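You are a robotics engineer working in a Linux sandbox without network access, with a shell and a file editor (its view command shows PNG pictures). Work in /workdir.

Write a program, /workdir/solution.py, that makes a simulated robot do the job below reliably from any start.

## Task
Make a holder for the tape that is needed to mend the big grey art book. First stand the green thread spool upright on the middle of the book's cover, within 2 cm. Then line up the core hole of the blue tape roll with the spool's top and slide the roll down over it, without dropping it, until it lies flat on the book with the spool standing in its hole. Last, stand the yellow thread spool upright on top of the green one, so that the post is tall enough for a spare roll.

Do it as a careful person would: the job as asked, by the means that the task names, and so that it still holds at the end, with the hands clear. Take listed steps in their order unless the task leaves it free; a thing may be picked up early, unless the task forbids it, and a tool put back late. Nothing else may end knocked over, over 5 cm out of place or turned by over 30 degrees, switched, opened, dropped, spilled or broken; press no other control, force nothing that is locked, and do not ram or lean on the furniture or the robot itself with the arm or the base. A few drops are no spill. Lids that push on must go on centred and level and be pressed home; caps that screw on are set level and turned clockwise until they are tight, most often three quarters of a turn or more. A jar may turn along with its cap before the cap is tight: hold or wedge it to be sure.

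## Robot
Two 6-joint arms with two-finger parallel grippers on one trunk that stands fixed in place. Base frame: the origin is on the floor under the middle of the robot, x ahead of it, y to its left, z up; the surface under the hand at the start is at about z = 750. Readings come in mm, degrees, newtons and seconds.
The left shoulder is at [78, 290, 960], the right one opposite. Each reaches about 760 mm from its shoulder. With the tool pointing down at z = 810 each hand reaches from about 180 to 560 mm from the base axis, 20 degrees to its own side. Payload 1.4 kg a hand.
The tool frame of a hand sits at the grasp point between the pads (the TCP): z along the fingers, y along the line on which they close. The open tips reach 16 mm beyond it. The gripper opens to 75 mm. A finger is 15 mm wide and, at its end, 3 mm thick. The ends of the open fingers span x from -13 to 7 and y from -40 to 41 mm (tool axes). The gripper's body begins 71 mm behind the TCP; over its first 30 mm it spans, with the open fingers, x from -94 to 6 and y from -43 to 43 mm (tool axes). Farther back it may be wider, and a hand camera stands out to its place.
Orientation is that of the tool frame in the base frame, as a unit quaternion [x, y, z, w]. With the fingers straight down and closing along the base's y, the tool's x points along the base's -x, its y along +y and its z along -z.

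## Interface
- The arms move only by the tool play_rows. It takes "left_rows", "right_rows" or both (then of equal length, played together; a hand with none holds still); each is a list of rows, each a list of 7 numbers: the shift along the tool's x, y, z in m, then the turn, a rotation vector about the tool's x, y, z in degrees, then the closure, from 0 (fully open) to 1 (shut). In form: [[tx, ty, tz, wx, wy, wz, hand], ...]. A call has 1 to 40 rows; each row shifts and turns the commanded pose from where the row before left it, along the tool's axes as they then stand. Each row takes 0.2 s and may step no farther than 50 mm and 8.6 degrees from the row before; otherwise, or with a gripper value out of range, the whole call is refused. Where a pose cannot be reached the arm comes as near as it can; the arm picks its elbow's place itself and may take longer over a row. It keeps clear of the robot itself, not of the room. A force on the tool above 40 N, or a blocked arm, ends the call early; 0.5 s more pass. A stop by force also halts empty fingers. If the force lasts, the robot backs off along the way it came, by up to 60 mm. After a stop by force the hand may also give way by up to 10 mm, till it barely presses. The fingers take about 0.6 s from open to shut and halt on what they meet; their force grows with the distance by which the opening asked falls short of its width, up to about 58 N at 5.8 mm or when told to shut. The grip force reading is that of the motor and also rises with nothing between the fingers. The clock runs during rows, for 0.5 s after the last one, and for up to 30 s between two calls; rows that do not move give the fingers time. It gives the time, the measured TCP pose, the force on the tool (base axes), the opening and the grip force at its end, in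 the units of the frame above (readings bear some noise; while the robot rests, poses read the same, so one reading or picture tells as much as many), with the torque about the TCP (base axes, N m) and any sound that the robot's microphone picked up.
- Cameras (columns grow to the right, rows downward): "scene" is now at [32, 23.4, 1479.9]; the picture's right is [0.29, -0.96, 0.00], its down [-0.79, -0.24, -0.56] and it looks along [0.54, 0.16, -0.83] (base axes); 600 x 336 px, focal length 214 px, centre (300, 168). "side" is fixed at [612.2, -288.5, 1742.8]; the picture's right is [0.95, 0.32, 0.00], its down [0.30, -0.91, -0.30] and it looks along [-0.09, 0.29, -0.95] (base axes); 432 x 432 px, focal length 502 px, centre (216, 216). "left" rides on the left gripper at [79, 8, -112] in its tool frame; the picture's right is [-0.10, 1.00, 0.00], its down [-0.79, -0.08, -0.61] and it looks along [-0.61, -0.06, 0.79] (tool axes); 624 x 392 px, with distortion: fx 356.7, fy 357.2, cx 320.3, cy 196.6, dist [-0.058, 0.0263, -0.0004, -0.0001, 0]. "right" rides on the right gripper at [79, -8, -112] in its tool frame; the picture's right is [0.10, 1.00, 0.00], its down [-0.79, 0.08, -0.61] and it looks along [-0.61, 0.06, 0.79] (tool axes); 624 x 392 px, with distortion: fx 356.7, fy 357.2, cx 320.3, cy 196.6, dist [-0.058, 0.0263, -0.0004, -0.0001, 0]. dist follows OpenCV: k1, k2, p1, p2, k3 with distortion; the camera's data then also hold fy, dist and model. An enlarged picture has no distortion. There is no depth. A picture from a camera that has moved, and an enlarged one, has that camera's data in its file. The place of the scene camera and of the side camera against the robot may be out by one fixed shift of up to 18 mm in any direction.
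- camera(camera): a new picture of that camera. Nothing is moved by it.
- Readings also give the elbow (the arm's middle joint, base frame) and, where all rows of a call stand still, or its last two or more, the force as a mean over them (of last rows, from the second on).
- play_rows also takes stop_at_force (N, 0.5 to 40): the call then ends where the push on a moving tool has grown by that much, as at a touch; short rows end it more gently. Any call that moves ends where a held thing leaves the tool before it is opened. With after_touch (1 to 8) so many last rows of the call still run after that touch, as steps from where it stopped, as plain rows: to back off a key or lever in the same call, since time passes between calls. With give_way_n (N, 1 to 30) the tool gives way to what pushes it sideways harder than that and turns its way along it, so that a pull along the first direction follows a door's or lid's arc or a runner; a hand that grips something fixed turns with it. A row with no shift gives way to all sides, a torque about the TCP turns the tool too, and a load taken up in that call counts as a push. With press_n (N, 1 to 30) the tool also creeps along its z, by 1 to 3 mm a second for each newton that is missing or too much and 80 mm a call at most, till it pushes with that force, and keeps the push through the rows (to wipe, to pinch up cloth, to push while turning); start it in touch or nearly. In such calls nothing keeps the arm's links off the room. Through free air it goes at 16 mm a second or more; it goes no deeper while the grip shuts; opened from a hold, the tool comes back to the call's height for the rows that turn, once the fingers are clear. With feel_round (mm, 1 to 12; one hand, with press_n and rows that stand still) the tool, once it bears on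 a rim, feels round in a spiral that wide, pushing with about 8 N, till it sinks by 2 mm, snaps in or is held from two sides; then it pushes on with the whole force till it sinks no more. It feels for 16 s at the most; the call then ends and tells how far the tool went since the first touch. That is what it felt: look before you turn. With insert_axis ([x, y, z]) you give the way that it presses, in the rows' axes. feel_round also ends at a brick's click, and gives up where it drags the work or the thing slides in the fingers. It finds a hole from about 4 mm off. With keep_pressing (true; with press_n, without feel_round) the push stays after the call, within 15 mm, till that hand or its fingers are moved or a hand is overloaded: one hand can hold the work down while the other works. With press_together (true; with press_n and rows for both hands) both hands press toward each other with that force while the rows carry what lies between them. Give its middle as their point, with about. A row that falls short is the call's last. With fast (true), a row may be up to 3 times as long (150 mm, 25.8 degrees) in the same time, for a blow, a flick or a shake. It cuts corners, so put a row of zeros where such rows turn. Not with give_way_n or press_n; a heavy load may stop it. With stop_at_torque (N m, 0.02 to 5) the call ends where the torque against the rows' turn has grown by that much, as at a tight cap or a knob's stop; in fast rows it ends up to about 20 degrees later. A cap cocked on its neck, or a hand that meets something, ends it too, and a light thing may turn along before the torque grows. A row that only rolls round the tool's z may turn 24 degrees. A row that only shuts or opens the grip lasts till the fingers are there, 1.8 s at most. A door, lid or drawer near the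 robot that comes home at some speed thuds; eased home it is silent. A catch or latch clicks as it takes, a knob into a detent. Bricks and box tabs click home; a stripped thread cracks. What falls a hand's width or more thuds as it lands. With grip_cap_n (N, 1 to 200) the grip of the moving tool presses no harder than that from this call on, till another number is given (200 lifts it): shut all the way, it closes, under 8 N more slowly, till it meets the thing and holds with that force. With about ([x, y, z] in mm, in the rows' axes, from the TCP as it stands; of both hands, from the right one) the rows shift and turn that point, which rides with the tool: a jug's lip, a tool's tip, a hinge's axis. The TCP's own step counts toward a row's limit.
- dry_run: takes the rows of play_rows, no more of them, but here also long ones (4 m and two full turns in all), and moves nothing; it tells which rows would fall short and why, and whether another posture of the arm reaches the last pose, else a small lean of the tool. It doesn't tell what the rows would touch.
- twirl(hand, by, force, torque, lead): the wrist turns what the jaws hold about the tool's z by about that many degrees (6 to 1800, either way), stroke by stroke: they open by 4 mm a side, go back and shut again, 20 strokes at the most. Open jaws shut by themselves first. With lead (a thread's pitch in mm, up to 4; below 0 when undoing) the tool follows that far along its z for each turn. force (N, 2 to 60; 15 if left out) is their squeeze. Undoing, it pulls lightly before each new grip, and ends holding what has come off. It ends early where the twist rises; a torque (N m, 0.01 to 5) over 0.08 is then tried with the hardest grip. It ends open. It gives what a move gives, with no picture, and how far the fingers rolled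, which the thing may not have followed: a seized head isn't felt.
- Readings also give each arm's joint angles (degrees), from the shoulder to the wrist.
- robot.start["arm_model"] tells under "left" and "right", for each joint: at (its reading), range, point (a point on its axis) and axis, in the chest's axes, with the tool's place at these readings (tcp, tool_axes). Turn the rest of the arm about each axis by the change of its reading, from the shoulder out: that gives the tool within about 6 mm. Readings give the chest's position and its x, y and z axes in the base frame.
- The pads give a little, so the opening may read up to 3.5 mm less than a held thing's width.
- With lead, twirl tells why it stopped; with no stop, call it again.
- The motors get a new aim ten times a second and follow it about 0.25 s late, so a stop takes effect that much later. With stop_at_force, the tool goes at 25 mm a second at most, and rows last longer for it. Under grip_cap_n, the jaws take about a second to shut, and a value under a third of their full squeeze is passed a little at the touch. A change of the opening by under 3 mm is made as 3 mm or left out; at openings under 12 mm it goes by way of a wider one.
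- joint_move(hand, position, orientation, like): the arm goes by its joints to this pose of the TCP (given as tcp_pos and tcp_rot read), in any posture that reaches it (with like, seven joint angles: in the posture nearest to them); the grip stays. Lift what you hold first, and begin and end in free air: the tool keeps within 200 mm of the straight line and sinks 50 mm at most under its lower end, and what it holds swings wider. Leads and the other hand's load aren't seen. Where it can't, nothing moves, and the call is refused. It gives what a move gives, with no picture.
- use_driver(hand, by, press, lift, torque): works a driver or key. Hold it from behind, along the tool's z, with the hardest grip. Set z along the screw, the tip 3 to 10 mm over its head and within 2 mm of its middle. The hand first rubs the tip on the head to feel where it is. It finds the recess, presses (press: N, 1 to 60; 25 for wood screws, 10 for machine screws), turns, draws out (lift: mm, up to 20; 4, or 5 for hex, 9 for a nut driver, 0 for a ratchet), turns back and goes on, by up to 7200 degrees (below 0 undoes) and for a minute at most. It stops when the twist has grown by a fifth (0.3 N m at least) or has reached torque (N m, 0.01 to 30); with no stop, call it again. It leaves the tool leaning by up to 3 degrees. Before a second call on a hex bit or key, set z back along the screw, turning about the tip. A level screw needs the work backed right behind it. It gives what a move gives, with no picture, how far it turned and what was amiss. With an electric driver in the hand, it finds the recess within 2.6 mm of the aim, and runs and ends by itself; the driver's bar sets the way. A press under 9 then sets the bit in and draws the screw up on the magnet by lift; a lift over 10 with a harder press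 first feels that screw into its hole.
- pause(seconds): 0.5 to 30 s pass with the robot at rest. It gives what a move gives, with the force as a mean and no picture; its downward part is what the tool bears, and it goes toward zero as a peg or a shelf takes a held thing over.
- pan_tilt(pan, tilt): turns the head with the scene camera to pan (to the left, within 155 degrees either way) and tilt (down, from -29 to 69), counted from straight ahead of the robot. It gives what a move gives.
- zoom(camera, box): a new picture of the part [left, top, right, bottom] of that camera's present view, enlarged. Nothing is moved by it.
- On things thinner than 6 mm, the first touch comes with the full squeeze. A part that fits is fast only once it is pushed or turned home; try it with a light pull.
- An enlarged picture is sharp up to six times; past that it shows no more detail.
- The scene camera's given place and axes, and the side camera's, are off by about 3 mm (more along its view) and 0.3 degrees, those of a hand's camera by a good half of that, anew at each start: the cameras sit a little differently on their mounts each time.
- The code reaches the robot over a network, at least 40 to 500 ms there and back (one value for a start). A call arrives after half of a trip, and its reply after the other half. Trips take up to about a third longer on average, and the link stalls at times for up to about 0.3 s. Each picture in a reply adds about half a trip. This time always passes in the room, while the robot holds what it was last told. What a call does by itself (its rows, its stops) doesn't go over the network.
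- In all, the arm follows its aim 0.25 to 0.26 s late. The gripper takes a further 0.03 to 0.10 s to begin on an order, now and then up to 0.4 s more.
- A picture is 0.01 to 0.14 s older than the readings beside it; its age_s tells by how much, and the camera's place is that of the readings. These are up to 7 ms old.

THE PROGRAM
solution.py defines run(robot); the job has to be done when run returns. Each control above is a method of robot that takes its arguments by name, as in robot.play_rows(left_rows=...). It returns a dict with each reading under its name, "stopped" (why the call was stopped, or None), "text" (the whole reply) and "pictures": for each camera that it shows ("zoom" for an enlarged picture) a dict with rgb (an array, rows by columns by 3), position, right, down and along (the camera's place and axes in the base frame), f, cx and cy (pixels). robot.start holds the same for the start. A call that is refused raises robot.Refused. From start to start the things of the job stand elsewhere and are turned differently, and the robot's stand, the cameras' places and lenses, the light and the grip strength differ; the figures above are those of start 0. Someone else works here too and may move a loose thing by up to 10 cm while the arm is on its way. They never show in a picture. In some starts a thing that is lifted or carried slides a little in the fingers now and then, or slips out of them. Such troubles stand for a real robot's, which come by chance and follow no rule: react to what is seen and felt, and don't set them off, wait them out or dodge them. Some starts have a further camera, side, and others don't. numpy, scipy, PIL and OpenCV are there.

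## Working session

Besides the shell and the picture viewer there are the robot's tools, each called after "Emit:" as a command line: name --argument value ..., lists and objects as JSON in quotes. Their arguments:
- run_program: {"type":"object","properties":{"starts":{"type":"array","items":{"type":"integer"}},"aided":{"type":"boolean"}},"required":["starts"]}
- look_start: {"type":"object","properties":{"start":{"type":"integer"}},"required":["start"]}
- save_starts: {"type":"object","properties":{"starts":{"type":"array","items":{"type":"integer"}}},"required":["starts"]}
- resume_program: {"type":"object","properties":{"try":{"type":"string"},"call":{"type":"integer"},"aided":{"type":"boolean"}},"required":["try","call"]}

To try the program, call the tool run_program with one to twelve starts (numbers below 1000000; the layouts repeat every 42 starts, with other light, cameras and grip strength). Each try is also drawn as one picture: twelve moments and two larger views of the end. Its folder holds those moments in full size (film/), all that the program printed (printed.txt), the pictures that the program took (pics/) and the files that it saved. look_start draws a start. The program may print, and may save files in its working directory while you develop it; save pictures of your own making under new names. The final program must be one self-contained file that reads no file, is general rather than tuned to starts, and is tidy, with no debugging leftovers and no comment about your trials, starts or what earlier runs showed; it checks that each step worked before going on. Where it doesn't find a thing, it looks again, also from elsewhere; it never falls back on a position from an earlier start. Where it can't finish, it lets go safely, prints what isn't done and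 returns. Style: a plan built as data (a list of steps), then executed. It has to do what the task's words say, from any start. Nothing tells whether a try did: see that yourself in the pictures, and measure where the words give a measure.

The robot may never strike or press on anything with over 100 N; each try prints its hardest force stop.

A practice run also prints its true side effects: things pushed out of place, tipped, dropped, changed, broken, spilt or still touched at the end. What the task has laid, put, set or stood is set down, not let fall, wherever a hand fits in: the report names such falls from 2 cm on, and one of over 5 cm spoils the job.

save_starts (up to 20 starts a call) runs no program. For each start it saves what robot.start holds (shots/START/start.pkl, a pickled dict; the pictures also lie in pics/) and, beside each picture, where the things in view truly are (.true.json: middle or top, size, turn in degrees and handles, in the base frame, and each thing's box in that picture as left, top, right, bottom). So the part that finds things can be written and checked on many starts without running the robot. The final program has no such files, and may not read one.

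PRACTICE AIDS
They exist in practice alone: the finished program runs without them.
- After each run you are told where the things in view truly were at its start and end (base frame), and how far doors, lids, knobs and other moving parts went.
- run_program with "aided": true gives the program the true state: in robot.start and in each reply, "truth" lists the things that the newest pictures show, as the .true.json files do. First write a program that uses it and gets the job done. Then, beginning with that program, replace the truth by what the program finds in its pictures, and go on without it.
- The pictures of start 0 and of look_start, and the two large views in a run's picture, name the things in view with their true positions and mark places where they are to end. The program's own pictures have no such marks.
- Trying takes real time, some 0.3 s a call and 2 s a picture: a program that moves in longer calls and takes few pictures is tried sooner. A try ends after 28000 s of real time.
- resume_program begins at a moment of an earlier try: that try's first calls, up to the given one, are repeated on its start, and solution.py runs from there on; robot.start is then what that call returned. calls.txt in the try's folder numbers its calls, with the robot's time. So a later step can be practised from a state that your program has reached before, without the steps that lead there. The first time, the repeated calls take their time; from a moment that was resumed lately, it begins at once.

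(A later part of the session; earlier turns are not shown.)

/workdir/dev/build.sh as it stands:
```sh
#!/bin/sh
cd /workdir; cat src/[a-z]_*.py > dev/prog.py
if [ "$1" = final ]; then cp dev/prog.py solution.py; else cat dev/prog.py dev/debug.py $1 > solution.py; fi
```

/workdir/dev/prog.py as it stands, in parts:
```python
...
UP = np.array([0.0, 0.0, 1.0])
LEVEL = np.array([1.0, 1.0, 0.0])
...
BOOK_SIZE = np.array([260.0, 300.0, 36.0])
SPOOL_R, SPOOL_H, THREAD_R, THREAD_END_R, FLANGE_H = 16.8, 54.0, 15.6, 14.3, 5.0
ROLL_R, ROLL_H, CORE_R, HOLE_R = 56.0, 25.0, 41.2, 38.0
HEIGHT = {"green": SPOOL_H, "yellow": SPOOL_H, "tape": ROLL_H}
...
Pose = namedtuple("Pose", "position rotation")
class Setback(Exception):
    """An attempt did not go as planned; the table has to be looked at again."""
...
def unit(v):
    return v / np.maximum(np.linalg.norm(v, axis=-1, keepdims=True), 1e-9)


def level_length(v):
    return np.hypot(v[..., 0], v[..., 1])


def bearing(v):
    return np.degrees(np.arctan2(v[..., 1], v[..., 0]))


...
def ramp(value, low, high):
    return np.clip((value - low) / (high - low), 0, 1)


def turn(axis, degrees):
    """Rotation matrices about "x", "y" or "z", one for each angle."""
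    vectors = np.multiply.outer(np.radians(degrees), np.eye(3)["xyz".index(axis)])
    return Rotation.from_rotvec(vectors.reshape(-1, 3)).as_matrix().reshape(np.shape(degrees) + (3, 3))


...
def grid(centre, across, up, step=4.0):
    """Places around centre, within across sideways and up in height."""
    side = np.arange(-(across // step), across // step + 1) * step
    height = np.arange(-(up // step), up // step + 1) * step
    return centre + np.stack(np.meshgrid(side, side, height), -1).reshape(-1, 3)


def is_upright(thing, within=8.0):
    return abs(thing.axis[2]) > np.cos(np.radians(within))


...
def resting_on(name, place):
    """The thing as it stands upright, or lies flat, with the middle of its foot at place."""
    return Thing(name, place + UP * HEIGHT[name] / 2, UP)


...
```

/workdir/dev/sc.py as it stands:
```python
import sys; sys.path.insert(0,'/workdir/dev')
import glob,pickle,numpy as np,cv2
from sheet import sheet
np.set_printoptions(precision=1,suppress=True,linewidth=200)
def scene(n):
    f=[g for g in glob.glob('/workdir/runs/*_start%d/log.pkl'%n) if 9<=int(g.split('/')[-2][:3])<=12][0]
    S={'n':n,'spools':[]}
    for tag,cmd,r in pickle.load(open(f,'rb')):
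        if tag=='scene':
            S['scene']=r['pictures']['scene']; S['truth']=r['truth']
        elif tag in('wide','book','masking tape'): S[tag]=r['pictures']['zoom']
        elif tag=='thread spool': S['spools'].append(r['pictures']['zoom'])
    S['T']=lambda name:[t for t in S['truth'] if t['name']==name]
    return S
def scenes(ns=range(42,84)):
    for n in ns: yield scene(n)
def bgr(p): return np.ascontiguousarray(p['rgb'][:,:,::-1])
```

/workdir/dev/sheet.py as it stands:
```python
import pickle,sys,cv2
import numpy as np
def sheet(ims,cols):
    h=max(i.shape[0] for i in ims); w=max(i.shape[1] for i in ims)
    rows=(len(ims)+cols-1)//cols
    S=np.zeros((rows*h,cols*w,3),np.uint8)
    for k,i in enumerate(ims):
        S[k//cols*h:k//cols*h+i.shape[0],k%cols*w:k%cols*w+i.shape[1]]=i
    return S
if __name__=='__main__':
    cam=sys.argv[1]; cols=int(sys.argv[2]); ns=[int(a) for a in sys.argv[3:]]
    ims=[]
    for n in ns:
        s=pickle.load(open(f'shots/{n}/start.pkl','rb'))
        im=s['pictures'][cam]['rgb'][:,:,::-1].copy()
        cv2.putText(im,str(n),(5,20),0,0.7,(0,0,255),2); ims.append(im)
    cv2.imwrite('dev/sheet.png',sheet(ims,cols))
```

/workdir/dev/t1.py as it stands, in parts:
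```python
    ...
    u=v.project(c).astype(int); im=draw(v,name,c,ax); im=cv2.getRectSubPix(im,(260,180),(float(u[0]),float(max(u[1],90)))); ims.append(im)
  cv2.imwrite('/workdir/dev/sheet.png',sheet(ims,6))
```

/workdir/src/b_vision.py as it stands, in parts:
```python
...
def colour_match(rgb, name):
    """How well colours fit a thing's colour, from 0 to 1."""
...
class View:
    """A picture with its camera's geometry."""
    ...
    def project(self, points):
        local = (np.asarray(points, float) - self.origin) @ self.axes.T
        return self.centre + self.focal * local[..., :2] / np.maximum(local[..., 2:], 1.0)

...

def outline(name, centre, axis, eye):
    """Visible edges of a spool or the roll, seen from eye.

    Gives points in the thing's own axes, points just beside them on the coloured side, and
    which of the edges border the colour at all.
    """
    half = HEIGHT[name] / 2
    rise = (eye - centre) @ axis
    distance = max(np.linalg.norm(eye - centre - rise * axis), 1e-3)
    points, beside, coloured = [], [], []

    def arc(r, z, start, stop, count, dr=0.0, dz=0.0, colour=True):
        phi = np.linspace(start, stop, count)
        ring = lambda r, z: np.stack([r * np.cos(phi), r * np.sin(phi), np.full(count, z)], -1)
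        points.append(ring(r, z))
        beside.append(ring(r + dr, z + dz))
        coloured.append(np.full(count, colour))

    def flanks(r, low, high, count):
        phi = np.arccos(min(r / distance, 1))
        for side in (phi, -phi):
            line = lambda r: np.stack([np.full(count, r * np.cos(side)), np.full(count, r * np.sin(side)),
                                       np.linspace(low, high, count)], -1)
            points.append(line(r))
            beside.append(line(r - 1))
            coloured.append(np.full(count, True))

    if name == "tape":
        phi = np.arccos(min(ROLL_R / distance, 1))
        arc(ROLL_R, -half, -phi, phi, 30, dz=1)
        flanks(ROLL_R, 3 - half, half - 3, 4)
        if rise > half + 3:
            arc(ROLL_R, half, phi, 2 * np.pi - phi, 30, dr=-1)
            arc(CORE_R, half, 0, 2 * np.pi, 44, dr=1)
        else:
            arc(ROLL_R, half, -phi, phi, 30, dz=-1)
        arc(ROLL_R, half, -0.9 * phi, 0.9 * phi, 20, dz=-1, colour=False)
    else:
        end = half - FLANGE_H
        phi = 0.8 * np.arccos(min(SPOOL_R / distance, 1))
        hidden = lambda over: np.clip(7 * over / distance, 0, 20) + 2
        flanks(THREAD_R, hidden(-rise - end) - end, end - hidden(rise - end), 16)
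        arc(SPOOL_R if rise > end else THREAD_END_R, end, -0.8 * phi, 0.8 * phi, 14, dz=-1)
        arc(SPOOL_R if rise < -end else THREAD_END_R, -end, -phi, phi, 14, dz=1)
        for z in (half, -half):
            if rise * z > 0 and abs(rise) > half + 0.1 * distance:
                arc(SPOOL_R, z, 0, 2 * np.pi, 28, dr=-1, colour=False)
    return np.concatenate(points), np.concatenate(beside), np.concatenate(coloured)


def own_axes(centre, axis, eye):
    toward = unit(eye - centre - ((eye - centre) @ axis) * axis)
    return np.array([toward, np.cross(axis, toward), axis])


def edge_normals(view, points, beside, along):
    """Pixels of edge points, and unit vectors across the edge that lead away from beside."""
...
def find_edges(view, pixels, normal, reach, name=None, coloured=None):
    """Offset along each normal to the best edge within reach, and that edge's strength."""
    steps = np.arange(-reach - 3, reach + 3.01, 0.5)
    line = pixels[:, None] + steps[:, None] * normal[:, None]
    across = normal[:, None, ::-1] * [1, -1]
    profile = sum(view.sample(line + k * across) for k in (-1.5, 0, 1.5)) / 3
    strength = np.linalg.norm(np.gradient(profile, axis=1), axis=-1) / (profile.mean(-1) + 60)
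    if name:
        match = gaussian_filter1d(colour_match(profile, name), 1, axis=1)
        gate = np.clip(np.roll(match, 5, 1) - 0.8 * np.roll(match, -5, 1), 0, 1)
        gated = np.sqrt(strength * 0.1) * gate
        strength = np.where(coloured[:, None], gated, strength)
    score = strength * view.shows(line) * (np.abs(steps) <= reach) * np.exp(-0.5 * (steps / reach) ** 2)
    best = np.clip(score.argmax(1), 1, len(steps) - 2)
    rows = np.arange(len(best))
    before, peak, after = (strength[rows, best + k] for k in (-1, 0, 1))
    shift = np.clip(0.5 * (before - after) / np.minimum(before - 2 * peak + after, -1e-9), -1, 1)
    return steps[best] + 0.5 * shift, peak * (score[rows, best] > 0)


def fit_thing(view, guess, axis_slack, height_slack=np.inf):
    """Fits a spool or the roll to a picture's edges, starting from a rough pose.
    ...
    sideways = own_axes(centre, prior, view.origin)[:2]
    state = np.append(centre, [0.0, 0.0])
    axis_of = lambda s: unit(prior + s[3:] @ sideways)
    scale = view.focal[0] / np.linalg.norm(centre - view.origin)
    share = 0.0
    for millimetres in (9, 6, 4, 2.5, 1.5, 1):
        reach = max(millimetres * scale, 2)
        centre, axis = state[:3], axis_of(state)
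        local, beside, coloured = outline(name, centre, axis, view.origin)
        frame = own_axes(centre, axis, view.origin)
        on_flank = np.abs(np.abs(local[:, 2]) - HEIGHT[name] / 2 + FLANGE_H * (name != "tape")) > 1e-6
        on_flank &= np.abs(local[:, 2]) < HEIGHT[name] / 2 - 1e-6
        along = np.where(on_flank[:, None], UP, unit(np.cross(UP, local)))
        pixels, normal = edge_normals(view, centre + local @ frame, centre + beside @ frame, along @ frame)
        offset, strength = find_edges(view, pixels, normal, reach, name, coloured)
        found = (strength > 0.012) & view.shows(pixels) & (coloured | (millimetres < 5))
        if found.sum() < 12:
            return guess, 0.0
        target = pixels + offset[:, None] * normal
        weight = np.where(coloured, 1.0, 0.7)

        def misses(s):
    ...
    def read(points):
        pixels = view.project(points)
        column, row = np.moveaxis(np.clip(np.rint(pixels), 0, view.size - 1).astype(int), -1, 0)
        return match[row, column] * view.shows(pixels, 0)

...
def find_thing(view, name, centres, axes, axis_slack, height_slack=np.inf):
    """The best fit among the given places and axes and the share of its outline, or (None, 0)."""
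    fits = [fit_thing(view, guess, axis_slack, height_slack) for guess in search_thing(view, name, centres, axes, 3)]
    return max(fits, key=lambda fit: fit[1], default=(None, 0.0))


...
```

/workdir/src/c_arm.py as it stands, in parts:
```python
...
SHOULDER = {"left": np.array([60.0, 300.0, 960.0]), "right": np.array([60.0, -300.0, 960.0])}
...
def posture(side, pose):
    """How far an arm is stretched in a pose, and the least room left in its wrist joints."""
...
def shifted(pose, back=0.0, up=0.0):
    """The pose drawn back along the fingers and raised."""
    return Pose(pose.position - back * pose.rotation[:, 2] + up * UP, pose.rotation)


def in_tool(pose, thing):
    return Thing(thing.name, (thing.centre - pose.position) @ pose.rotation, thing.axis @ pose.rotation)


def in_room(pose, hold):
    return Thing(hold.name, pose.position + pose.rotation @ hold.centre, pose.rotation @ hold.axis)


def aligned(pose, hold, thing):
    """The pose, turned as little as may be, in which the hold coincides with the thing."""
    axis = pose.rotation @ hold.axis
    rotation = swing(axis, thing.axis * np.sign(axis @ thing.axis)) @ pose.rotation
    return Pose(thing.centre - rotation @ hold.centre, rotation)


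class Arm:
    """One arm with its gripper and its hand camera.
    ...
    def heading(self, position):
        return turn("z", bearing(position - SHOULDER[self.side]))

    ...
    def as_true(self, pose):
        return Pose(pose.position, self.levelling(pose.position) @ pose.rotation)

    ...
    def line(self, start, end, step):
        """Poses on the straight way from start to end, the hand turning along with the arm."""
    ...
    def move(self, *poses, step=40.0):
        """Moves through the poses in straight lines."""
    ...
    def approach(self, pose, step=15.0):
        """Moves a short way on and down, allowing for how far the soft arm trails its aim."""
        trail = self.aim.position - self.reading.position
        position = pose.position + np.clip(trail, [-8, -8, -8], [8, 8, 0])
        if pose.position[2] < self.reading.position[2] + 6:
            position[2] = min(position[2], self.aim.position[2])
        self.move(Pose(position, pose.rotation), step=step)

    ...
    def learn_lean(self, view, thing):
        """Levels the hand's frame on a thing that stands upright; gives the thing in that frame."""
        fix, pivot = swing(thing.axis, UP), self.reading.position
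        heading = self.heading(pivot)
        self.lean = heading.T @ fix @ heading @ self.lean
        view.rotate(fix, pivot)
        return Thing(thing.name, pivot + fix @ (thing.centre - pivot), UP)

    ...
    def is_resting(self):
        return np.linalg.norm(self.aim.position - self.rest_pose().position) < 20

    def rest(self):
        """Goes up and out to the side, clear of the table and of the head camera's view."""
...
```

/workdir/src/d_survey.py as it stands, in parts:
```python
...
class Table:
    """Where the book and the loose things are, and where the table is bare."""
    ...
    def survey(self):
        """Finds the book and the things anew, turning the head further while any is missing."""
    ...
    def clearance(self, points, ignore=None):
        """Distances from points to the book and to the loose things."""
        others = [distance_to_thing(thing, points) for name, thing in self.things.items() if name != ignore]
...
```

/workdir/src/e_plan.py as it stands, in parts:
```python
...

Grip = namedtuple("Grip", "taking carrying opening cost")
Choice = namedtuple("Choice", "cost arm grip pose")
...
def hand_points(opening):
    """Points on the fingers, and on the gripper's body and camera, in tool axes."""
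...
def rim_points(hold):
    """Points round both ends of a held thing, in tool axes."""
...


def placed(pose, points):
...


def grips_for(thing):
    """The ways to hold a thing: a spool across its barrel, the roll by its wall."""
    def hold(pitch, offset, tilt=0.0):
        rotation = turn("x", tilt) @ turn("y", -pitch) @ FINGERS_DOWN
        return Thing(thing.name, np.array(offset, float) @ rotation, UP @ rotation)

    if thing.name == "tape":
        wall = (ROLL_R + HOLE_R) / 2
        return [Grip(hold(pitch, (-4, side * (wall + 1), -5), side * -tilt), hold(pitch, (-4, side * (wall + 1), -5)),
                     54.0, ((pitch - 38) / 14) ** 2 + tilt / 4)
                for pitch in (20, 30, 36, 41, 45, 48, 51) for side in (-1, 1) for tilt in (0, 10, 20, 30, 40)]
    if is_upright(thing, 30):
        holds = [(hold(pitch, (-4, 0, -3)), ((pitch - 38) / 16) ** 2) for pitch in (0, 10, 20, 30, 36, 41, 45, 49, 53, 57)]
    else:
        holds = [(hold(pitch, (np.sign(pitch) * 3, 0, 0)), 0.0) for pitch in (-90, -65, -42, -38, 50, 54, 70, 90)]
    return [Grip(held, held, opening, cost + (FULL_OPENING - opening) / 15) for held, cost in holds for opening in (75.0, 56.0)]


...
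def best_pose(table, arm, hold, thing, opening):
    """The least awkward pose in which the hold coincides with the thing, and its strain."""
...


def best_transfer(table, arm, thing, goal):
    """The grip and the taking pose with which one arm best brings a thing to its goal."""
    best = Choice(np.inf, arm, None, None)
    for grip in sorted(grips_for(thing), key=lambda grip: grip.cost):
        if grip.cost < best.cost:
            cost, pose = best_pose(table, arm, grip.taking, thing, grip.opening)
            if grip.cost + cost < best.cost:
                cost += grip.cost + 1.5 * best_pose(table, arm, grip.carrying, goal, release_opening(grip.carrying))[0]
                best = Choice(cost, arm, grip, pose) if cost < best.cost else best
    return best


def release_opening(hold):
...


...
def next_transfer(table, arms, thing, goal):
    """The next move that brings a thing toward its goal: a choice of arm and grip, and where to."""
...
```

```bash
cd /workdir; python3 - <<'EOF'
s=open('src/e_plan.py').read()
a=s.index('        return [Grip(hold(pitch, (-4, side'); b=s.index('    if is_upright(thing, 30)')
s=s[:a]+'''        holds = [(hold(pitch, (-4, side * (wall + 1), -5)), ((pitch - 38) / 14) ** 2)
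                 for pitch in (20, 30, 36, 41, 45, 48, 51) for side in (-1, 1)]
        return [Grip(held, 54.0, cost) for held, cost in holds]
'''+s[b:]
s=s.replace('"taking carrying opening cost"','"hold opening cost"').replace('Grip(held, held, opening','Grip(held, opening').replace('grip.taking','grip.hold').replace('grip.carrying','grip.hold')
s=s.replace('''    def hold(pitch, offset, tilt=0.0):
        rotation = turn("x", tilt) @ turn("y", -pitch)''','''    def hold(pitch, offset):
        rotation = turn("y", -pitch)''')
open('src/e_plan.py','w').write(s)
EOF
sed -i 's/grip.carrying/grip.hold/' dev/t4.py
cat > src/f_skills.py <<'EOF'
# ---------------------------------------------------------------- taking and setting down

def travel(table, arm, pose):
    """Goes to a pose, no higher than it takes to pass well over everything on the way."""
    start = arm.as_true(arm.aim)
    points = np.vstack([*hand_points(arm.width), *([rim_points(arm.hold)] if arm.hold else [])])
    carried = arm.hold.name if arm.hold else None
    lowest = 930 if arm.is_resting() else min(start.position[2], pose.position[2])
    for height in np.arange(lowest, lowest + 160, 10):
        first, last = (shifted(end, up=max(height - end.position[2], 0)) for end in (start, pose))
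        swept = placed(arm.line(first, last, 15), points) - arm.bias
        if min(table.clearance(swept, carried).min(), swept[..., 2].min() - table.floor) > 26:
            break
    arm.move(first, last, step=30 if arm.hold else 45)
    if last.position[2] > pose.position[2]:
        arm.move(pose, step=20)


def see_standing(arm, view, guess, across, least_share):
    """Finds a thing that rests on something in a hand picture, or gives None."""
    upright = is_upright(guess)
    thing, share = find_thing(view, guess.name, grid(guess.centre, across, min(across, 20), 4 if across > 20 else 3),
                              [guess.axis], 5 if upright else 12)
    if share < least_share:
        return None
    if upright and share > 0.7 and is_upright(thing, 10):
        return arm.learn_lean(view, thing)
    return thing._replace(axis=UP) if upright else thing


def see_held(arm, view):
    """Measures how the thing sits in the fingers now."""
    guess = in_room(arm.pose, arm.hold)
    axes = [Rotation.from_rotvec(arm.pose.rotation[:, 1] * a, degrees=True).apply(guess.axis) for a in (0, -15, 15, -30, 30)]
    thing, share = fit_thing(view, guess, 10)
    if share < 0.75:
        thing, share = max((thing, share), find_thing(view, guess.name, grid(guess.centre, 21, 21, 3), axes, 12),
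                           key=lambda fit: fit[1])
    if share < 0.4 or arm.width < 8:
        raise Setback(f"the {guess.name} is no longer in the fingers")
    arm.hold = in_tool(arm.pose, thing)


def take(table, choice):
    """Looks at the thing from ever nearer, closes the fingers on it and lifts it."""
    arm, grip = choice.arm, choice.grip
    known = table.things[grip.hold.name]
    thing, pose = known._replace(centre=known.centre + arm.bias), Pose(choice.pose.position + arm.bias, choice.pose.rotation)
    arm.grip(grip.opening)
    travel(table, arm, shifted(pose, back=100, up=15))
    for across, least_share, (back, up) in ((40, 0.6, (35, 25)), (18, 0.5, (0, 0))):
        thing = see_standing(arm, arm.view(), thing, across, least_share)
        if thing is None:
            raise Setback(f"the {known.name} is not where it was")
        pose = aligned(pose, grip.hold, thing)
        arm.approach(shifted(pose, back, up))
    for _ in range(3):
        thing = see_standing(arm, arm.view(), thing, 12, 0.4)
        if thing is None:
            raise Setback(f"the {known.name} is not between the fingers")
        pose = aligned(pose, grip.hold, thing)
        miss = arm.pose.position - pose.position
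        if level_length(miss) < 5 and -9 < miss[2] < 6:
            break
        arm.approach(pose)
    arm.bias = thing.centre - known.centre
    arm.hold = in_tool(arm.pose, thing)
    arm.grip(0)
    arm.move(shifted(arm.as_true(arm.aim), up=45), step=12)
    see_held(arm, arm.view())


def touch_down(arm, pose):
    """Lowers what is held until it bears on what is under it."""
    arm.approach(pose, step=6)
    for _ in range(5):
        arm.move(shifted(arm.as_true(arm.aim), up=-4))


def set_down(table, arm, goal, base):
    """Brings the held thing to its goal and lets go. With a base, the goal is lined up on that spool."""
    name = arm.hold.name
    cost, pose = best_pose(table, arm, arm.hold, goal, release_opening(arm.hold))
    if not np.isfinite(cost):
        raise Setback(f"the {name} can't be set down as it is held")
    goal = goal._replace(centre=goal.centre + arm.bias)
    pose = aligned(pose, arm.hold, goal)
    over = SPOOL_H if name == "tape" and base else 0
    if base:
        base = base._replace(centre=base.centre + arm.bias)
        offset = goal.centre - base.centre
        if name == "tape":
            offset += 6 * unit((pose.position - goal.centre) * LEVEL)
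        away = unit(pose.rotation[:, 2] * LEVEL)
        travel(table, arm, Pose(pose.position - 90 * away + (over + 25) * UP, pose.rotation))
        gaps = (over + 28, over + 12) if name == "tape" else (28, 12, 10)
        for across, gap in zip((32, 12, 12), gaps):
            view = arm.view()
            base = see_standing(arm, view, base, across, 0.35)
            if base is None:
                raise Setback("the green spool is not where it was")
            see_held(arm, view)
            goal = goal._replace(centre=base.centre + offset)
            pose = aligned(pose, arm.hold, goal)
            arm.approach(shifted(pose, up=gap))
    else:
        travel(table, arm, shifted(pose, up=30))
        see_held(arm, arm.view())
        pose = aligned(pose, arm.hold, goal)
        arm.approach(shifted(pose, up=14))
    touch_down(arm, pose)
    if base:
        view = arm.view()
        see_standing(arm, view, base, 12, 0.35)
        see_held(arm, view)
    let_go(arm, name == "tape" and base)


def let_go(arm, narrow):
    opening = release_opening(arm.hold) if narrow or arm.hold.name != "tape" else 44
    arm.hold = None
    arm.grip(opening)
    arm.move(shifted(arm.as_true(arm.aim), up=80), step=15)


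EOF
cat > src/g_job.py <<'EOF'
# ---------------------------------------------------------------- the job

Step = namedtuple("Step", "text name base level_slack")
STEPS = [
    Step("stand the green spool on the middle of the book", "green", None, 12.0),
    Step("slide the tape roll down over the green spool", "tape", "green", 20.0),
    Step("stand the yellow spool on top of the green one", "yellow", "green", 8.0),
]


def goal_of(table, step):
    foot = table.things[step.base].centre * LEVEL + table.book[2] * UP if step.base else table.book[:3]
    return resting_on(step.name, foot + UP * SPOOL_H * (step.name == "yellow"))


def is_done(table, step):
    thing = table.things.get(step.name)
    if thing is None or not is_upright(thing):
        return False
    miss = thing.centre - goal_of(table, step).centre
    return level_length(miss) < step.level_slack and abs(miss[2]) < 10


def run(robot):
    table, arms = Table(robot), [Arm(robot, side) for side in SHOULDER]
    for _ in range(8):
        for arm in arms:
            arm.rest()
        table.survey()
        step = next((step for step in STEPS if not is_done(table, step)), None)
        if step is None:
            print("done")
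            return
        goal = goal_of(table, step)
        choice, where = next_transfer(table, arms, table.things[step.name], goal)
        if not np.isfinite(choice.cost):
            print("no way", step.text)
            return
        try:
            take(table, choice)
            set_down(table, choice.arm, where, table.things[step.base] if step.base and where is goal else None)
        except Setback as setback:
            print(setback)
            if choice.arm.hold:
                return
EOF
cat > dev/debug.py <<'EOF'


# ======== development logging (not part of the final program)
import pickle, time, traceback
np.set_printoptions(precision=1, suppress=True, linewidth=200)
DBG = dict(n=0, pics=[], truth=None, calls=0)
def _v(x): return '(' + ' '.join('%.1f' % k for k in x) + ')'
def _wrap(owner, name, before=None, after=None):
    g = globals(); f = g[name] if owner is None else getattr(owner, name)
    def w(*a, **k):
        if before: before(*a, **k)
        r = f(*a, **k)
        if after: after(r, *a, **k)
        return r
    if owner is None: g[name] = w
    else: setattr(owner, name, w)
class Spy:
    def __init__(s, r): s._r = r; s.start = r.start
    def __getattr__(s, k):
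        f = getattr(s._r, k)
        def w(**kw):
            DBG['calls'] += 1
            r = f(**kw)
            if 'left_tcp_pos' in r: DBG['last'] = r
            if r.get('truth'): DBG['truth'] = r['truth']
            extra = [(key, r[key]) for key in r if not key.startswith(('left_', 'right_', 'chest', 'head')) and key not in ('text', 'pictures', 'truth', 'clock', 'stopped')]
            if extra or r.get('stopped'): print('  !!', DBG['calls'], k, r.get('stopped'), extra)
            return r
        return w
def _played(r, arm, aims, **k):
    L = arm.heading(arm.reading.position); l = DBG['last']
    print('   #%d %s n%d at' % (DBG['calls'], arm.side[0], len(aims)), _v(arm.reading.position), 'lag', _v((arm.reading.position - arm.aim.position) @ L),
          'd%.0f' % posture(arm.side, arm.aim)[0], 'F', _v(np.array(l[arm.side + '_force']) @ L), 'w%.1f/%.0f' % (arm.width, l[arm.side + '_finger_force']), k or '')
_wrap(Arm, 'play', after=_played)
def _draw(view, things, text):
    im = np.ascontiguousarray(view.rgb[..., ::-1].clip(0, 255).astype(np.uint8))
    for t in things:
        if t is None: continue
        l, b, col = outline(t.name, t.centre, t.axis, view.origin)
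        for x, y in view.project(t.centre + l @ own_axes(t.centre, t.axis, view.origin)):
            if abs(x) < 2000 and abs(y) < 2000: cv2.circle(im, (int(x * 4), int(y * 4)), 5, (0, 0, 255), -1, shift=2)
    im = np.ascontiguousarray(im[::-1, ::-1]); cv2.putText(im, text, (5, 20), 0, .7, (0, 255, 255), 2)
    cv2.imwrite('d%03d_%s.jpg' % (DBG['calls'], text.split()[0]), im)
def _fitted(r, view, guess, *a, **k): DBG['share'] = max(DBG.get('share', 0), r[1])
_wrap(None, 'fit_thing', after=_fitted)
def _reset(*a, **k): DBG['share'] = 0
def _seen(r, arm, view, guess, *a, **k):
    L = arm.heading(arm.reading.position)
    print('  #%d see' % DBG['calls'], guess.name, 's%.2f' % DBG['share'], None if r is None else 'moved %s rel %s lean %s' % (_v((r.centre - guess.centre) @ L), _v((r.centre - arm.reading.position) @ L), _v(Rotation.from_matrix(arm.lean).as_rotvec(degrees=True)[:2])))
    _draw(view, [r], 'see %d %.2f' % (DBG['calls'], DBG['share'])); DBG['seen'] = (view, r)
_wrap(None, 'see_standing', _reset, _seen)
def _held(r, arm, view):
    L = arm.heading(arm.reading.position); t = in_room(arm.pose, arm.hold); s = DBG.get('seen', (0, 0))
    print('  #%d held' % DBG['calls'], t.name, 's%.2f' % DBG['share'], 'rel', _v((t.centre - arm.reading.position) @ L), 'tilt', _v(np.degrees(t.axis @ L)[:2]),
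          'OVER ' + _v((t.centre - s[1].centre) @ L) if s[0] is view and s[1] else '')
    _draw(view, [t], 'held %d %.2f' % (DBG['calls'], DBG['share']))
_wrap(None, 'see_held', _reset, _held)
def _surveyed(r, table):
    b = table.book
    print('#%d SURVEY book' % DBG['calls'], None if b is None else _v(b), *['%s %s%s' % (n, _v(t.centre - (0 if b is None else b[:3])), '' if is_upright(t, 3) else ' axis' + _v(t.axis)) for n, t in table.things.items()])
_wrap(Table, 'survey', after=_surveyed)
def _take(table, ch):
    print('#%d TAKE' % DBG['calls'], ch.grip.hold.name, ch.arm.side, 'cost %.1f pitch %.0f yaw %.0f d%.0f' % (ch.cost, np.degrees(np.arccos(-ch.pose.rotation[2, 2])), bearing((ch.arm.heading(ch.pose.position).T @ ch.pose.rotation)[:, 1]) - 90, posture(ch.arm.side, ch.pose)[0]))
_wrap(None, 'take', _take)
_wrap(None, 'set_down', lambda table, arm, goal, base: print('#%d PUT' % DBG['calls'], goal.name, _v(goal.centre), 'bias', _v(arm.bias)))
_wrap(None, 'touch_down', lambda arm, pose, *a: print('  touch, expected at', _v(pose.position)))
_run = run
def run(robot):
    _run(Spy(robot))
EOF
dev/build.sh; python3 -c "import solution"
```

```text
(no output)
```

Emit:
run_program --starts '[10]' --aided true

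```text
start 10: the program ran to its end; ended at 210 s after 215 calls; force stops 2, the hardest at 40 N; side effects: none; picture: runs/013_start10/film.png
truly, at the start (base frame, mm): thread spool middle [522.0, 49.0, 777.0], turned -17.0 degrees; art book middle [372.0, 255.0, 768.0], turned -4.0 degrees; masking tape middle [641.0, -46.0, 762.0], turned -115.0 degrees; thread spool middle [376.0, -202.0, 777.0], turned -133.0 degrees; blank watercolour board middle [565.0, 455.0, 751.0], turned -90.0 degrees; watercolour pan middle [670.0, 425.0, 758.0], turned -180.0 degrees
truly, at the end (base frame, mm): thread spool middle [394.0, 251.0, 813.0], turned 11.0 degrees; art book middle [372.0, 255.0, 768.0], turned -4.0 degrees; masking tape middle [641.0, -46.0, 762.0], turned -115.0 degrees; thread spool middle [376.0, -202.0, 777.0], turned -133.0 degrees; blank watercolour board middle [565.0, 455.0, 751.0], turned -90.0 degrees; watercolour pan middle [670.0, 425.0, 758.0], turned -180.0 degrees; watercolour pan middle [670.0, 485.0, 758.0], turned -180.0 degrees; wash brush middle [625.0, 565.0, 755.0], turned -178.0 degrees
truly, parts that move: table easel drawer slides from 0 (shut) to 150 (open) mm: 0 at the start, 0 to 0 on the way, 0 at the end; paint dryer power switch turns from 0 (shut) to 50 (open) degrees: -0 at the start, -0 to -0 on the way, -0 at the end
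 s0.93 rel (-5.8 -1.8 -1.1) tilt (-2.9 0.4) 
#204 PUT green (363.1 253.5 813.7) bias (14.9 -3.6 2.1)
  !! 205 play_rows None [("left joints allow a turn about the tool's z of", [120.0, -120.0]), ('stops so far', '2, the hardest at 40 N')]
   #205 l n2 at (386.3 249.0 847.7) lag (2.4 -1.2 1.1) d233 F (0.0 -0.8 0.3) w30.0/60 
  !! 206 camera None [('taken', '')]
  #206 held green s0.88 rel (-4.8 -2.1 -2.2) tilt (2.3 -0.7) 
  !! 207 play_rows None [("left joints allow a turn about the tool's z of", [120.0, -130.0]), ('stops so far', '2, the hardest at 40 N')]
   #207 l n2 at (381.4 252.8 833.6) lag (0.5 0.2 2.6) d211 F (-0.3 -0.7 2.6) w30.0/60 
  touch, expected at (383.0 251.2 818.2)
  !! 208 play_rows None [("left joints allow a turn about the tool's z of", [120.0, -120.0]), ('stops so far', '2, the hardest at 40 N')]
   #208 l n3 at (383.2 251.9 818.8) lag (0.6 1.0 3.2) d207 F (0.2 -0.4 2.2) w30.0/60 
  !! 209 play_rows None [("left joints allow a turn about the tool's z of", [120.0, -120.0]), ('stops so far', '2, the hardest at 40 N')]
   #209 l n1 at (385.3 251.3 818.4) lag (2.8 0.7 6.8) d205 F (-1.8 -0.1 5.7) w30.0/60 
  !! 210 play_rows None [("left joints allow a turn about the tool's z of", [120.0, -120.0]), ('stops so far', '2, the hardest at 40 N')]
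   #210 l n1 at (389.0 250.9 818.4) lag (6.5 0.8 10.8) d204 F (-1.3 -0.4 8.5) w30.0/60 
  !! 211 play_rows None [("left joints allow a turn about the tool's z of", [120.0, -120.0]), ('stops so far', '2, the hardest at 40 N')]
   #211 l n1 at (392.7 250.4 818.4) lag (10.3 0.9 14.8) d203 F (-3.1 -0.3 8.2) w30.0/61 
  !! 212 play_rows None [("left joints allow a turn about the tool's z of", [120.0, -120.0]), ('stops so far', '2, the hardest at 40 N')]
   #212 l n1 at (397.6 249.4 818.1) lag (15.2 0.6 18.5) d202 F (-2.6 -0.7 9.9) w30.0/60 
  !! 213 play_rows None [("left joints allow a turn about the tool's z of", [120.0, -120.0]), ('stops so far', '2, the hardest at 40 N')]
   #213 l n1 at (403.2 248.5 818.0) lag (20.9 0.6 22.4) d201 F (-3.5 -0.3 12.8) w30.0/60 
  !! 214 play_rows None [("left joints allow a turn about the tool's z of", [120.0, -120.0]), ('stops so far', '2, the hardest at 40 N')]
   #214 l n2 at (395.9 249.5 807.1) lag (13.5 0.5 11.5) d201 F (-0.4 0.4 5.2) w60.0/0 
  !! 215 play_rows None [("left joints allow a turn about the tool's z of", [120.0, -120.0]), ('stops so far', '2, the hardest at 40 N')]
   #215 l n6 at (381.0 251.4 871.0) lag (-1.5 0.2 -4.6) d235 F (-2.2 -0.1 -3.3) w60.0/0
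```

```bash
cd /workdir; sed -i "s/key not in ('text', 'pictures', 'truth', 'clock', 'stopped')/key not in ('text', 'pictures', 'truth', 'clock', 'stopped', 'taken', 'stops so far') and 'joints allow' not in key/" dev/debug.py; cat > dev/p.sh <<'EOF'
#!/bin/sh
grep -v "!! [0-9]* [a-z_]* None \[(\"[a-z]* joints allow\|'taken', '')" /workdir/runs/$1/printed.txt
EOF
chmod +x dev/p.sh; dev/p.sh 013_start10 | head -42 | cut -c1-210;  dev/p.sh 013_start10 | grep '!!' | cut -c1-400 | head
```

```text
   #1 l n16 at (199.6 517.4 1000.1) lag (-2.4 -1.1 0.1) d374 F (-4.4 -1.6 -2.8) w75.0/0 
   #2 r n22 at (197.9 -517.6 999.9) lag (-3.2 -0.5 -0.1) d374 F (-2.3 1.6 -1.1) w75.0/0 
  !! 5 zoom None [('1.95 times; it has an f, cx and cy of its own', '')]
  !! 6 zoom None [('2.69 times; it has an f, cx and cy of its own', '')]
  !! 7 zoom None [('6.00 times; it has an f, cx and cy of its own', '')]
  !! 8 zoom None [('6.00 times; it has an f, cx and cy of its own', '')]
  !! 9 zoom None [('6.00 times; it has an f, cx and cy of its own', '')]
#9 SURVEY book (363.0 253.5 786.7 176.1) green (150.4 -205.8 -9.0) yellow (4.4 -457.0 -8.9) tape (269.7 -300.8 -23.8)
#9 TAKE green left cost 0.3 pitch 36 yaw -1 d398
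   #10 l n2 at (199.8 518.3 1000.9) lag (-1.5 -0.7 0.9) d374 F (-2.5 -1.3 -2.2) w75.0/0 
   #11 l n18 at (462.8 77.7 931.6) lag (-3.7 1.1 1.6) d387 F (-4.6 0.9 0.3) w75.0/0 
   #12 l n3 at (467.0 75.1 883.2) lag (1.3 0.8 6.8) d364 F (0.3 0.1 1.8) w75.0/0 
  #13 see green s0.97 moved (14.3 -3.1 0.6) rel (68.1 -4.7 -104.9) lean (-0.4 2.8)
   #14 l n5 at (505.7 48.9 829.4) lag (-3.8 1.0 1.6) d388 F (-5.8 1.1 1.5) w75.0/0 
  #15 see green s1.00 moved (-0.1 0.5 1.7) rel (21.5 0.2 -49.4) lean (-0.4 3.2)
   #16 l n4 at (529.4 35.6 785.2) lag (-2.1 0.8 3.8) d404 F (-7.0 0.3 2.7) w75.0/0 
  #17 see green s0.93 moved (-0.0 0.6 2.1) rel (-5.7 0.8 -3.1) lean (-0.2 7.3)
   #18 l n2 at (529.5 35.1 785.5) lag (-1.8 0.4 4.1) d404 F (-3.3 -0.3 2.2) w29.6/60 
   #19 l n4 at (526.8 36.6 815.7) lag (-4.9 0.4 -10.7) d411 F (-5.5 0.4 -1.8) w29.6/60 
  #20 held green s0.85 rel (-6.2 -1.4 -3.9) tilt (3.8 -0.5) 
#20 PUT green (363.0 253.5 813.7) bias (11.4 -8.6 4.4)
   #21 l n11 at (379.2 246.1 854.4) lag (-1.4 0.4 -2.0) d207 F (4.9 0.4 -1.8) w29.6/60 
   #22 l n1 at (379.7 245.9 853.4) lag (-0.8 0.3 1.0) d205 F (0.3 -0.9 0.9) w29.6/60 
  #23 held green s0.92 rel (-6.5 -1.8 -4.3) tilt (-0.7 -0.0) 
   #24 l n2 at (380.6 246.0 836.9) lag (-1.5 0.6 1.6) d202 F (-2.4 -0.8 2.1) w29.6/60 
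  touch, expected at (381.2 245.6 822.3)
   #25 l n3 at (383.2 244.8 822.8) lag (0.6 0.1 2.0) d197 F (-0.3 0.9 1.9) w29.6/60 
   #26 l n1 at (384.7 245.1 821.8) lag (2.0 0.6 5.0) d196 F (1.5 1.0 3.0) w29.6/60 
   #27 l n1 at (384.9 244.8 821.4) lag (2.3 0.4 8.6) d194 F (-3.8 0.6 10.2) w29.6/59 
   #28 l n1 at (391.1 244.2 821.5) lag (8.5 0.8 12.7) d193 F (-2.9 -0.1 12.3) w29.6/60 
   #29 l n1 at (392.0 243.6 821.0) lag (9.5 0.4 16.2) d192 F (-5.3 0.8 14.5) w29.6/59 
   #30 l n1 at (399.1 243.0 820.8) lag (16.6 0.9 20.0) d191 F (-2.6 -0.4 12.5) w29.6/59 
  !! 31 play_rows None [('left hand out of reach, approached as far as the arm can', "row 1 (row 1: the arm can't take that pose from this posture; short by 0.0 mm and 4.0 degrees)"), ("left joints allow a turn
   #31 l n2 at (401.0 242.2 822.9) lag (0.0 0.0 0.0) d196 F (0.0 0.4 0.3) w59.7/0 
   #32 l n6 at (380.9 244.8 876.0) lag (-20.2 -0.8 -26.9) d235 F (1.6 0.7 -3.7) w59.7/0 
   #33 l n15 at (183.1 520.9 979.7) lag (-7.4 15.2 -20.3) d353 F (-3.2 -0.3 -3.5) w59.7/0 
  !! 35 zoom None [('1.95 times; it has an f, cx and cy of its own', '')]
  !! 36 zoom None [('2.69 times; it has an f, cx and cy of its own', '')]
  !! 37 zoom None [('6.00 times; it has an f, cx and cy of its own', '')]
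  !! 38 zoom None [('6.00 times; it has an f, cx and cy of its own', '')]
  !! 39 zoom None [('6.00 times; it has an f, cx and cy of its own', '')]
#39 SURVEY book (363.0 253.5 786.7 176.1) green (17.8 -9.3 27.0) yellow (4.4 -457.0 -8.9) tape (269.6 -300.8 -23.8)
  !! 5 zoom None [('1.95 times; it has an f, cx and cy of its own', '')]
  !! 6 zoom None [('2.69 times; it has an f, cx and cy of its own', '')]
  !! 7 zoom None [('6.00 times; it has an f, cx and cy of its own', '')]
  !! 8 zoom None [('6.00 times; it has an f, cx and cy of its own', '')]
  !! 9 zoom None [('6.00 times; it has an f, cx and cy of its own', '')]
  !! 31 play_rows None [('left hand out of reach, approached as far as the arm can', "row 1 (row 1: the arm can't take that pose from this posture; short by 0.0 mm and 4.0 degrees)"), ("left joints allow a turn about the tool's z of", [120.0, -120.0])]
  !! 35 zoom None [('1.95 times; it has an f, cx and cy of its own', '')]
  !! 36 zoom None [('2.69 times; it has an f, cx and cy of its own', '')]
  !! 37 zoom None [('6.00 times; it has an f, cx and cy of its own', '')]
  !! 38 zoom None [('6.00 times; it has an f, cx and cy of its own', '')]
```

```bash
cd /workdir; sed -i "s/and 'joints allow' not in key/and 'joints allow' not in key and 'times; it has' not in key/" dev/debug.py; cat > dev/crop.py <<'EOF'
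import sys,cv2,glob; sys.path.insert(0,'/workdir/dev')
from sheet import sheet
run=sys.argv[1]; sc=float(sys.argv[2]); x0,y0,x1,y1=map(int,sys.argv[3].split(',')); ims=[]
for k in sys.argv[4:]:
    for f in sorted(glob.glob('/workdir/runs/%s/d%03d_*.jpg'%(run,int(k)))):
        im=cv2.resize(cv2.imread(f)[y0:y1,x0:x1],None,fx=sc,fy=sc,interpolation=cv2.INTER_CUBIC if sc>1 else cv2.INTER_AREA); cv2.putText(im,f.split('/')[-1][:-4],(4,im.shape[0]-6),0,.5,(255,255,0),1); ims.append(im)
cv2.imwrite('/workdir/dev/sheet.png',sheet(ims,max(1,min(len(ims),1500//ims[0].shape[1]))))
EOF
python3 dev/crop.py 013_start10 2 220,80,400,290 17 20 23 206
```

```text
(no output)
```

View /workdir/dev/sheet.png

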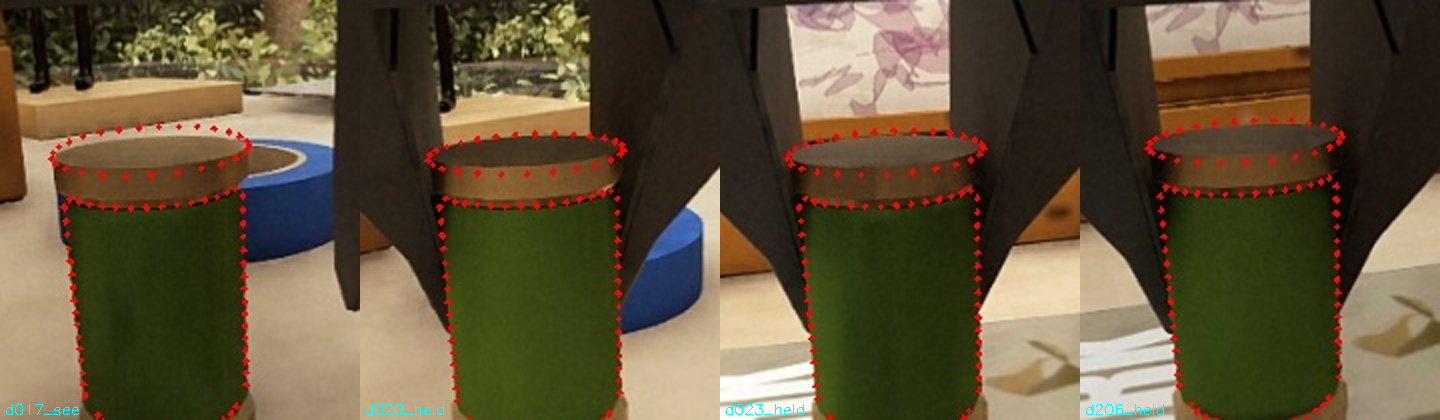

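```bash
cd /workdir; python3 - <<'EOF'
s=open('src/a_head.py').read()
s=s.replace("SPOOL_R, SPOOL_H, THREAD_R, THREAD_END_R, FLANGE_H = 16.8, 54.0, 15.6, 14.3, 5.0","SPOOL_R, SPOOL_H, THREAD_R, THREAD_H, FLANGE_H = 16.8, 54.0, 15.6, 41.0, 5.0")
open('src/a_head.py','w').write(s)
s=open('src/b_vision.py').read()
a=s.index('def outline'); b=s.index('def own_axes')
s=s[:a]+'''def outline(name, centre, axis, eye):
    """Visible edges of a spool or the roll, seen from eye, in the thing's own axes.

    Gives points on the edges, the edges' directions, points just beside them on the thing's
    side, and which of the edges border its colour.
    """
    half = HEIGHT[name] / 2
    rise = (eye - centre) @ axis
    distance = max(np.linalg.norm(eye - centre - rise * axis), 1e-3)
    facing = lambda r: np.degrees(np.arccos(min(r / distance, 1)))
    edges = []

    def arc(r, z, start, stop, count, dr=0.0, dz=0.0, colour=True):
        out, along, _ = np.moveaxis(turn("z", np.linspace(start, stop, count)), -1, 0)
        edges.append((r * out + z * UP, along, (r + dr) * out + (z + dz) * UP, np.full(count, colour)))

    def flanks(r, low, high, count):
        heights = np.linspace(low, high, count)[:, None] * UP
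        for out in turn("z", [facing(r), -facing(r)])[..., 0]:
            edges.append((r * out + heights, np.tile(UP, (count, 1)), (r - 1) * out + heights, np.full(count, True)))

    if name == "tape":
        phi = facing(ROLL_R)
        flanks(ROLL_R, 3 - half, half - 3, 4)
        for side in (1, -1):
            if side * rise > half + 0.03 * distance:
                arc(ROLL_R, side * half, phi, 360 - phi, 30, dr=-1)
                arc(CORE_R, side * half, 0, 360, 44, dr=1)
                arc(ROLL_R, side * half, -0.9 * phi, 0.9 * phi, 20, dz=-side, colour=False)
            else:
                arc(ROLL_R, side * half, -phi, phi, 30, dz=-side)
    else:
        end, flange, phi = THREAD_H / 2, half - FLANGE_H, 0.7 * facing(SPOOL_R)
        slope = lambda side: (side * rise - flange) / distance
        shown = lambda side: min(end, flange - 7 * slope(side)) - 2
        flanks(THREAD_R, -max(shown(-1), 0), max(shown(1), 0), 16)
        for side in (1, -1):
            overhung = slope(side) * (SPOOL_R - THREAD_R) > flange - end
            arc(*((SPOOL_R, side * flange) if overhung else (THREAD_R, side * end)), -phi, phi, 14, dz=-side)
            if side * rise > half + 0.08 * distance:
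                arc(SPOOL_R, side * half, 0, 360, 28, dr=-1, colour=False)
            elif side * rise < half:
                arc(SPOOL_R, side * half, -phi, phi, 10, dz=-side, colour=False)
    return [np.concatenate(part) for part in zip(*edges)]


'''+s[b:]
s=s.replace('''        local, beside, coloured = outline(name, centre, axis, view.origin)''','''        local, along, beside, coloured = outline(name, centre, axis, view.origin)''')
a=s.index('        on_flank = np.abs'); b=s.index('        pixels, normal = edge_normals(view, centre + local')
s=s[:a]+s[b:]
s=s.replace('''        match = gaussian_filter1d(colour_match(profile, name), 1, axis=1)
''','''        match, brightness = colour_match(profile, name), profile.mean(-1) + 4
        match *= ramp(brightness / (match * brightness + 1).max(1, keepdims=True), 0.4, 0.7)
        match = gaussian_filter1d(match, 1, axis=1)
''')
open('src/b_vision.py','w').write(s)
s=open('dev/debug.py').read()
s=s.replace("l, b, col = outline","l, _, b, col = outline")
open('dev/debug.py','w').write(s)
EOF
dev/build.sh; cat > dev/pic.py <<'EOF'
import sys; sys.path.insert(0,'/workdir/dev')
import json,glob,cv2,numpy as np
from prog import *
np.set_printoptions(precision=1,suppress=True,linewidth=200)
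def pic(run,k):
    f=glob.glob('/workdir/runs/%s/pics/%03d_*.png'%(run,k))[0]; c=json.load(open(f[:-4]+'.json')); c['rgb']=cv2.imread(f)[:,:,::-1]; return c
def toolview(run,k):
    f=glob.glob('/workdir/runs/%s/pics/%03d_*.png'%(run,k))[0]; v=View(pic(run,k)); s=1 if 'left' in f else -1
    A=np.array([[-.1*s,1,0],[-.79,-.08*s,-.61],[-.61,-.06*s,.79]]); U,_,V=np.linalg.svd(v.axes.T@A); R=U@V
    return v,Pose(v.origin-R@[79,8*s,-112],R)
EOF
cat > dev/a.py <<'EOF'
from pic import *
import re
for l in open('/workdir/runs/013_start10/printed.txt'):
    m=re.match(r'  #(\d+) (see|held) green.* rel \(([^)]*)\)',l)
    if m and int(m[1])<130:
        v,P=toolview('013_start10',int(m[1])); H=turn('z',bearing(P.position-SHOULDER['left']))
        c=P.position+H@np.array(m[3].split(),float)
        t,s=find_thing(v,'green',grid(c,12,12),[UP],8); h=in_tool(P,t)
        print(m[1],m[2],'%.2f'%s,'tool',h.centre,np.degrees([np.arctan2(-h.axis[0],-h.axis[2]),h.axis[1]]),'room tilt',np.degrees(t.axis@H)[:2])
EOF
python3 dev/a.py
```

```text
Traceback (most recent call last):
  File "/workdir/dev/a.py", line 6, in <module>
    v,P=toolview('013_start10',int(m[1])); H=turn('z',bearing(P.position-SHOULDER['left']))
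        ~~~~~~~~^^^^^^^^^^^^^^^^^^^^^^^^^
  File "/workdir/dev/pic.py", line 8, in toolview
    f=glob.glob('/workdir/runs/%s/pics/%03d_*.png'%(run,k))[0]; v=View(pic(run,k)); s=1 if 'left' in f else -1
      ~~~~~~~~~~~~~~~~~~~~~~~~~~~~~~~~~~~~~~~~~~~~~~~~~~~~~^^^
IndexError: list index out of range
```

```bash
cd /workdir; ls runs/013_start10/pics | grep png | head -24 | tr '\n' ' '; sed -n '1,22p' runs/013_start10/calls.txt | cut -c1-60
```

```text
000_left.png 000_right.png 000_scene.png 000_side.png 005_scene.png 006_zoom.png 007_zoom.png 008_zoom.png 009_zoom.png 010_zoom.png 015_left.png 017_left.png 019_left.png 023_left.png 027_left.png 041_zoom.png 042_zoom.png 043_zoom.png 044_zoom.png 045_zoom.png 050_left.png 052_left.png 054_left.png 058_left.png 1 3.9 s play_rows
2 8.8 s play_rows
3 9.9 s pan_tilt
4 10.0 s camera
5 10.1 s zoom
6 10.4 s zoom
7 10.7 s zoom
8 10.9 s zoom
9 11.1 s zoom
10 12.2 s play_rows
11 16.4 s play_rows
12 17.5 s play_rows
13 17.6 s camera
14 19.3 s play_rows
15 19.3 s camera
16 20.9 s play_rows
17 20.9 s camera
18 22.5 s play_rows
19 23.8 s play_rows
20 23.9 s camera
21 26.7 s play_rows
22 27.5 s play_rows
```

```bash
cd /workdir; python3 - <<'EOF'
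s=open('dev/pic.py').read()
s=s.replace("def pic(run,k):\n    f=glob.glob('/workdir/runs/%s/pics/%03d_*.png'%(run,k))[0];","""def picfile(run,k):
    calls=[int(l.split()[0]) for l in open('/workdir/runs/%s/calls.txt'%run) if l.split()[-1] in('camera','zoom')]
    return [f for f in sorted(glob.glob('/workdir/runs/%s/pics/*.png'%run)) if '/000_' not in f][calls.index(k)]
def pic(run,k):
    f=picfile(run,k);""").replace("f=glob.glob('/workdir/runs/%s/pics/%03d_*.png'%(run,k))[0]; v=","f=picfile(run,k); v=")
open('dev/pic.py','w').write(s)
EOF
python3 dev/a.py
```

```text
13 see 0.93 tool [  2.9  -1.2 124.6] [34.8 -0.4] room tilt [-2.1 -0.5]
15 see 1.00 tool [11.8  2.1 51.9] [36.3 -0.1] room tilt [-2.2 -0.4]
17 see 1.00 tool [7.4 2.4 0.3] [36.9 -0.1] room tilt [-2.2 -0.5]
20 held 0.98 tool [ 7.9 -0.1 -0.1] [37.  -0.5] room tilt [-1.1 -0.8]
23 held 0.98 tool [ 7.9 -0.1 -0.3] [36.6 -0.5] room tilt [-4.9 -0.5]
43 see 1.00 tool [ 24.5   6.1 114.8] [42.2 -0.5] room tilt [-1.5 -0.7]
45 see 1.00 tool [15.   5.  54.3] [37.2 -0.1] room tilt [-1.4 -0.5]
47 see 1.00 tool [ 4.3  3.3 -1. ] [36.2  0.1] room tilt [-2.3 -0.5]
50 held 0.95 tool [ 8.2 -0.2 -1.8] [36.5 -0.7] room tilt [-1.3 -1.4]
52 held 0.95 tool [ 8.2 -0.2 -1.7] [36.6 -0.6] room tilt [ 0.8 -1.4]
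71 see 1.00 tool [ 21.8  -0.2 113.6] [39.7 -0.1] room tilt [-1.7 -0.6]
83 see 0.98 tool [ 17.1   2.2 114.9] [37.2 -0.1] room tilt [-1.8 -0.8]
85 see 1.00 tool [12.9  1.9 55.7] [36.6 -0.2] room tilt [-1.5 -0.9]
87 see 1.00 tool [ 4.6  1.7 -1.5] [36.2 -0. ] room tilt [-2.4 -0.7]
90 held 0.97 tool [ 4.9 -0.3 -1.7] [36.7 -1.3] room tilt [-1.6 -2. ]
92 held 0.95 tool [ 4.9 -0.2 -1.8] [36.6 -1.1] room tilt [ 1.7 -0.6]
112 see 1.00 tool [ 21.7  -3.8 114.5] [39.5  0.1] room tilt [-1.9 -0.7]
114 see 1.00 tool [13.   2.5 53.6] [36.8 -0.3] room tilt [-1.3 -0.7]
116 see 1.00 tool [ 5.2  3.  -2.1] [35.9 -0.2] room tilt [-2.3 -0.6]
119 held 0.93 tool [ 6.3 -0.1 -2.5] [36.2 -0.6] room tilt [-1.7 -1. ]
121 held 0.97 tool [ 6.3 -0.2 -2.4] [36.3 -0.6] room tilt [ 0.7 -0.9]
```

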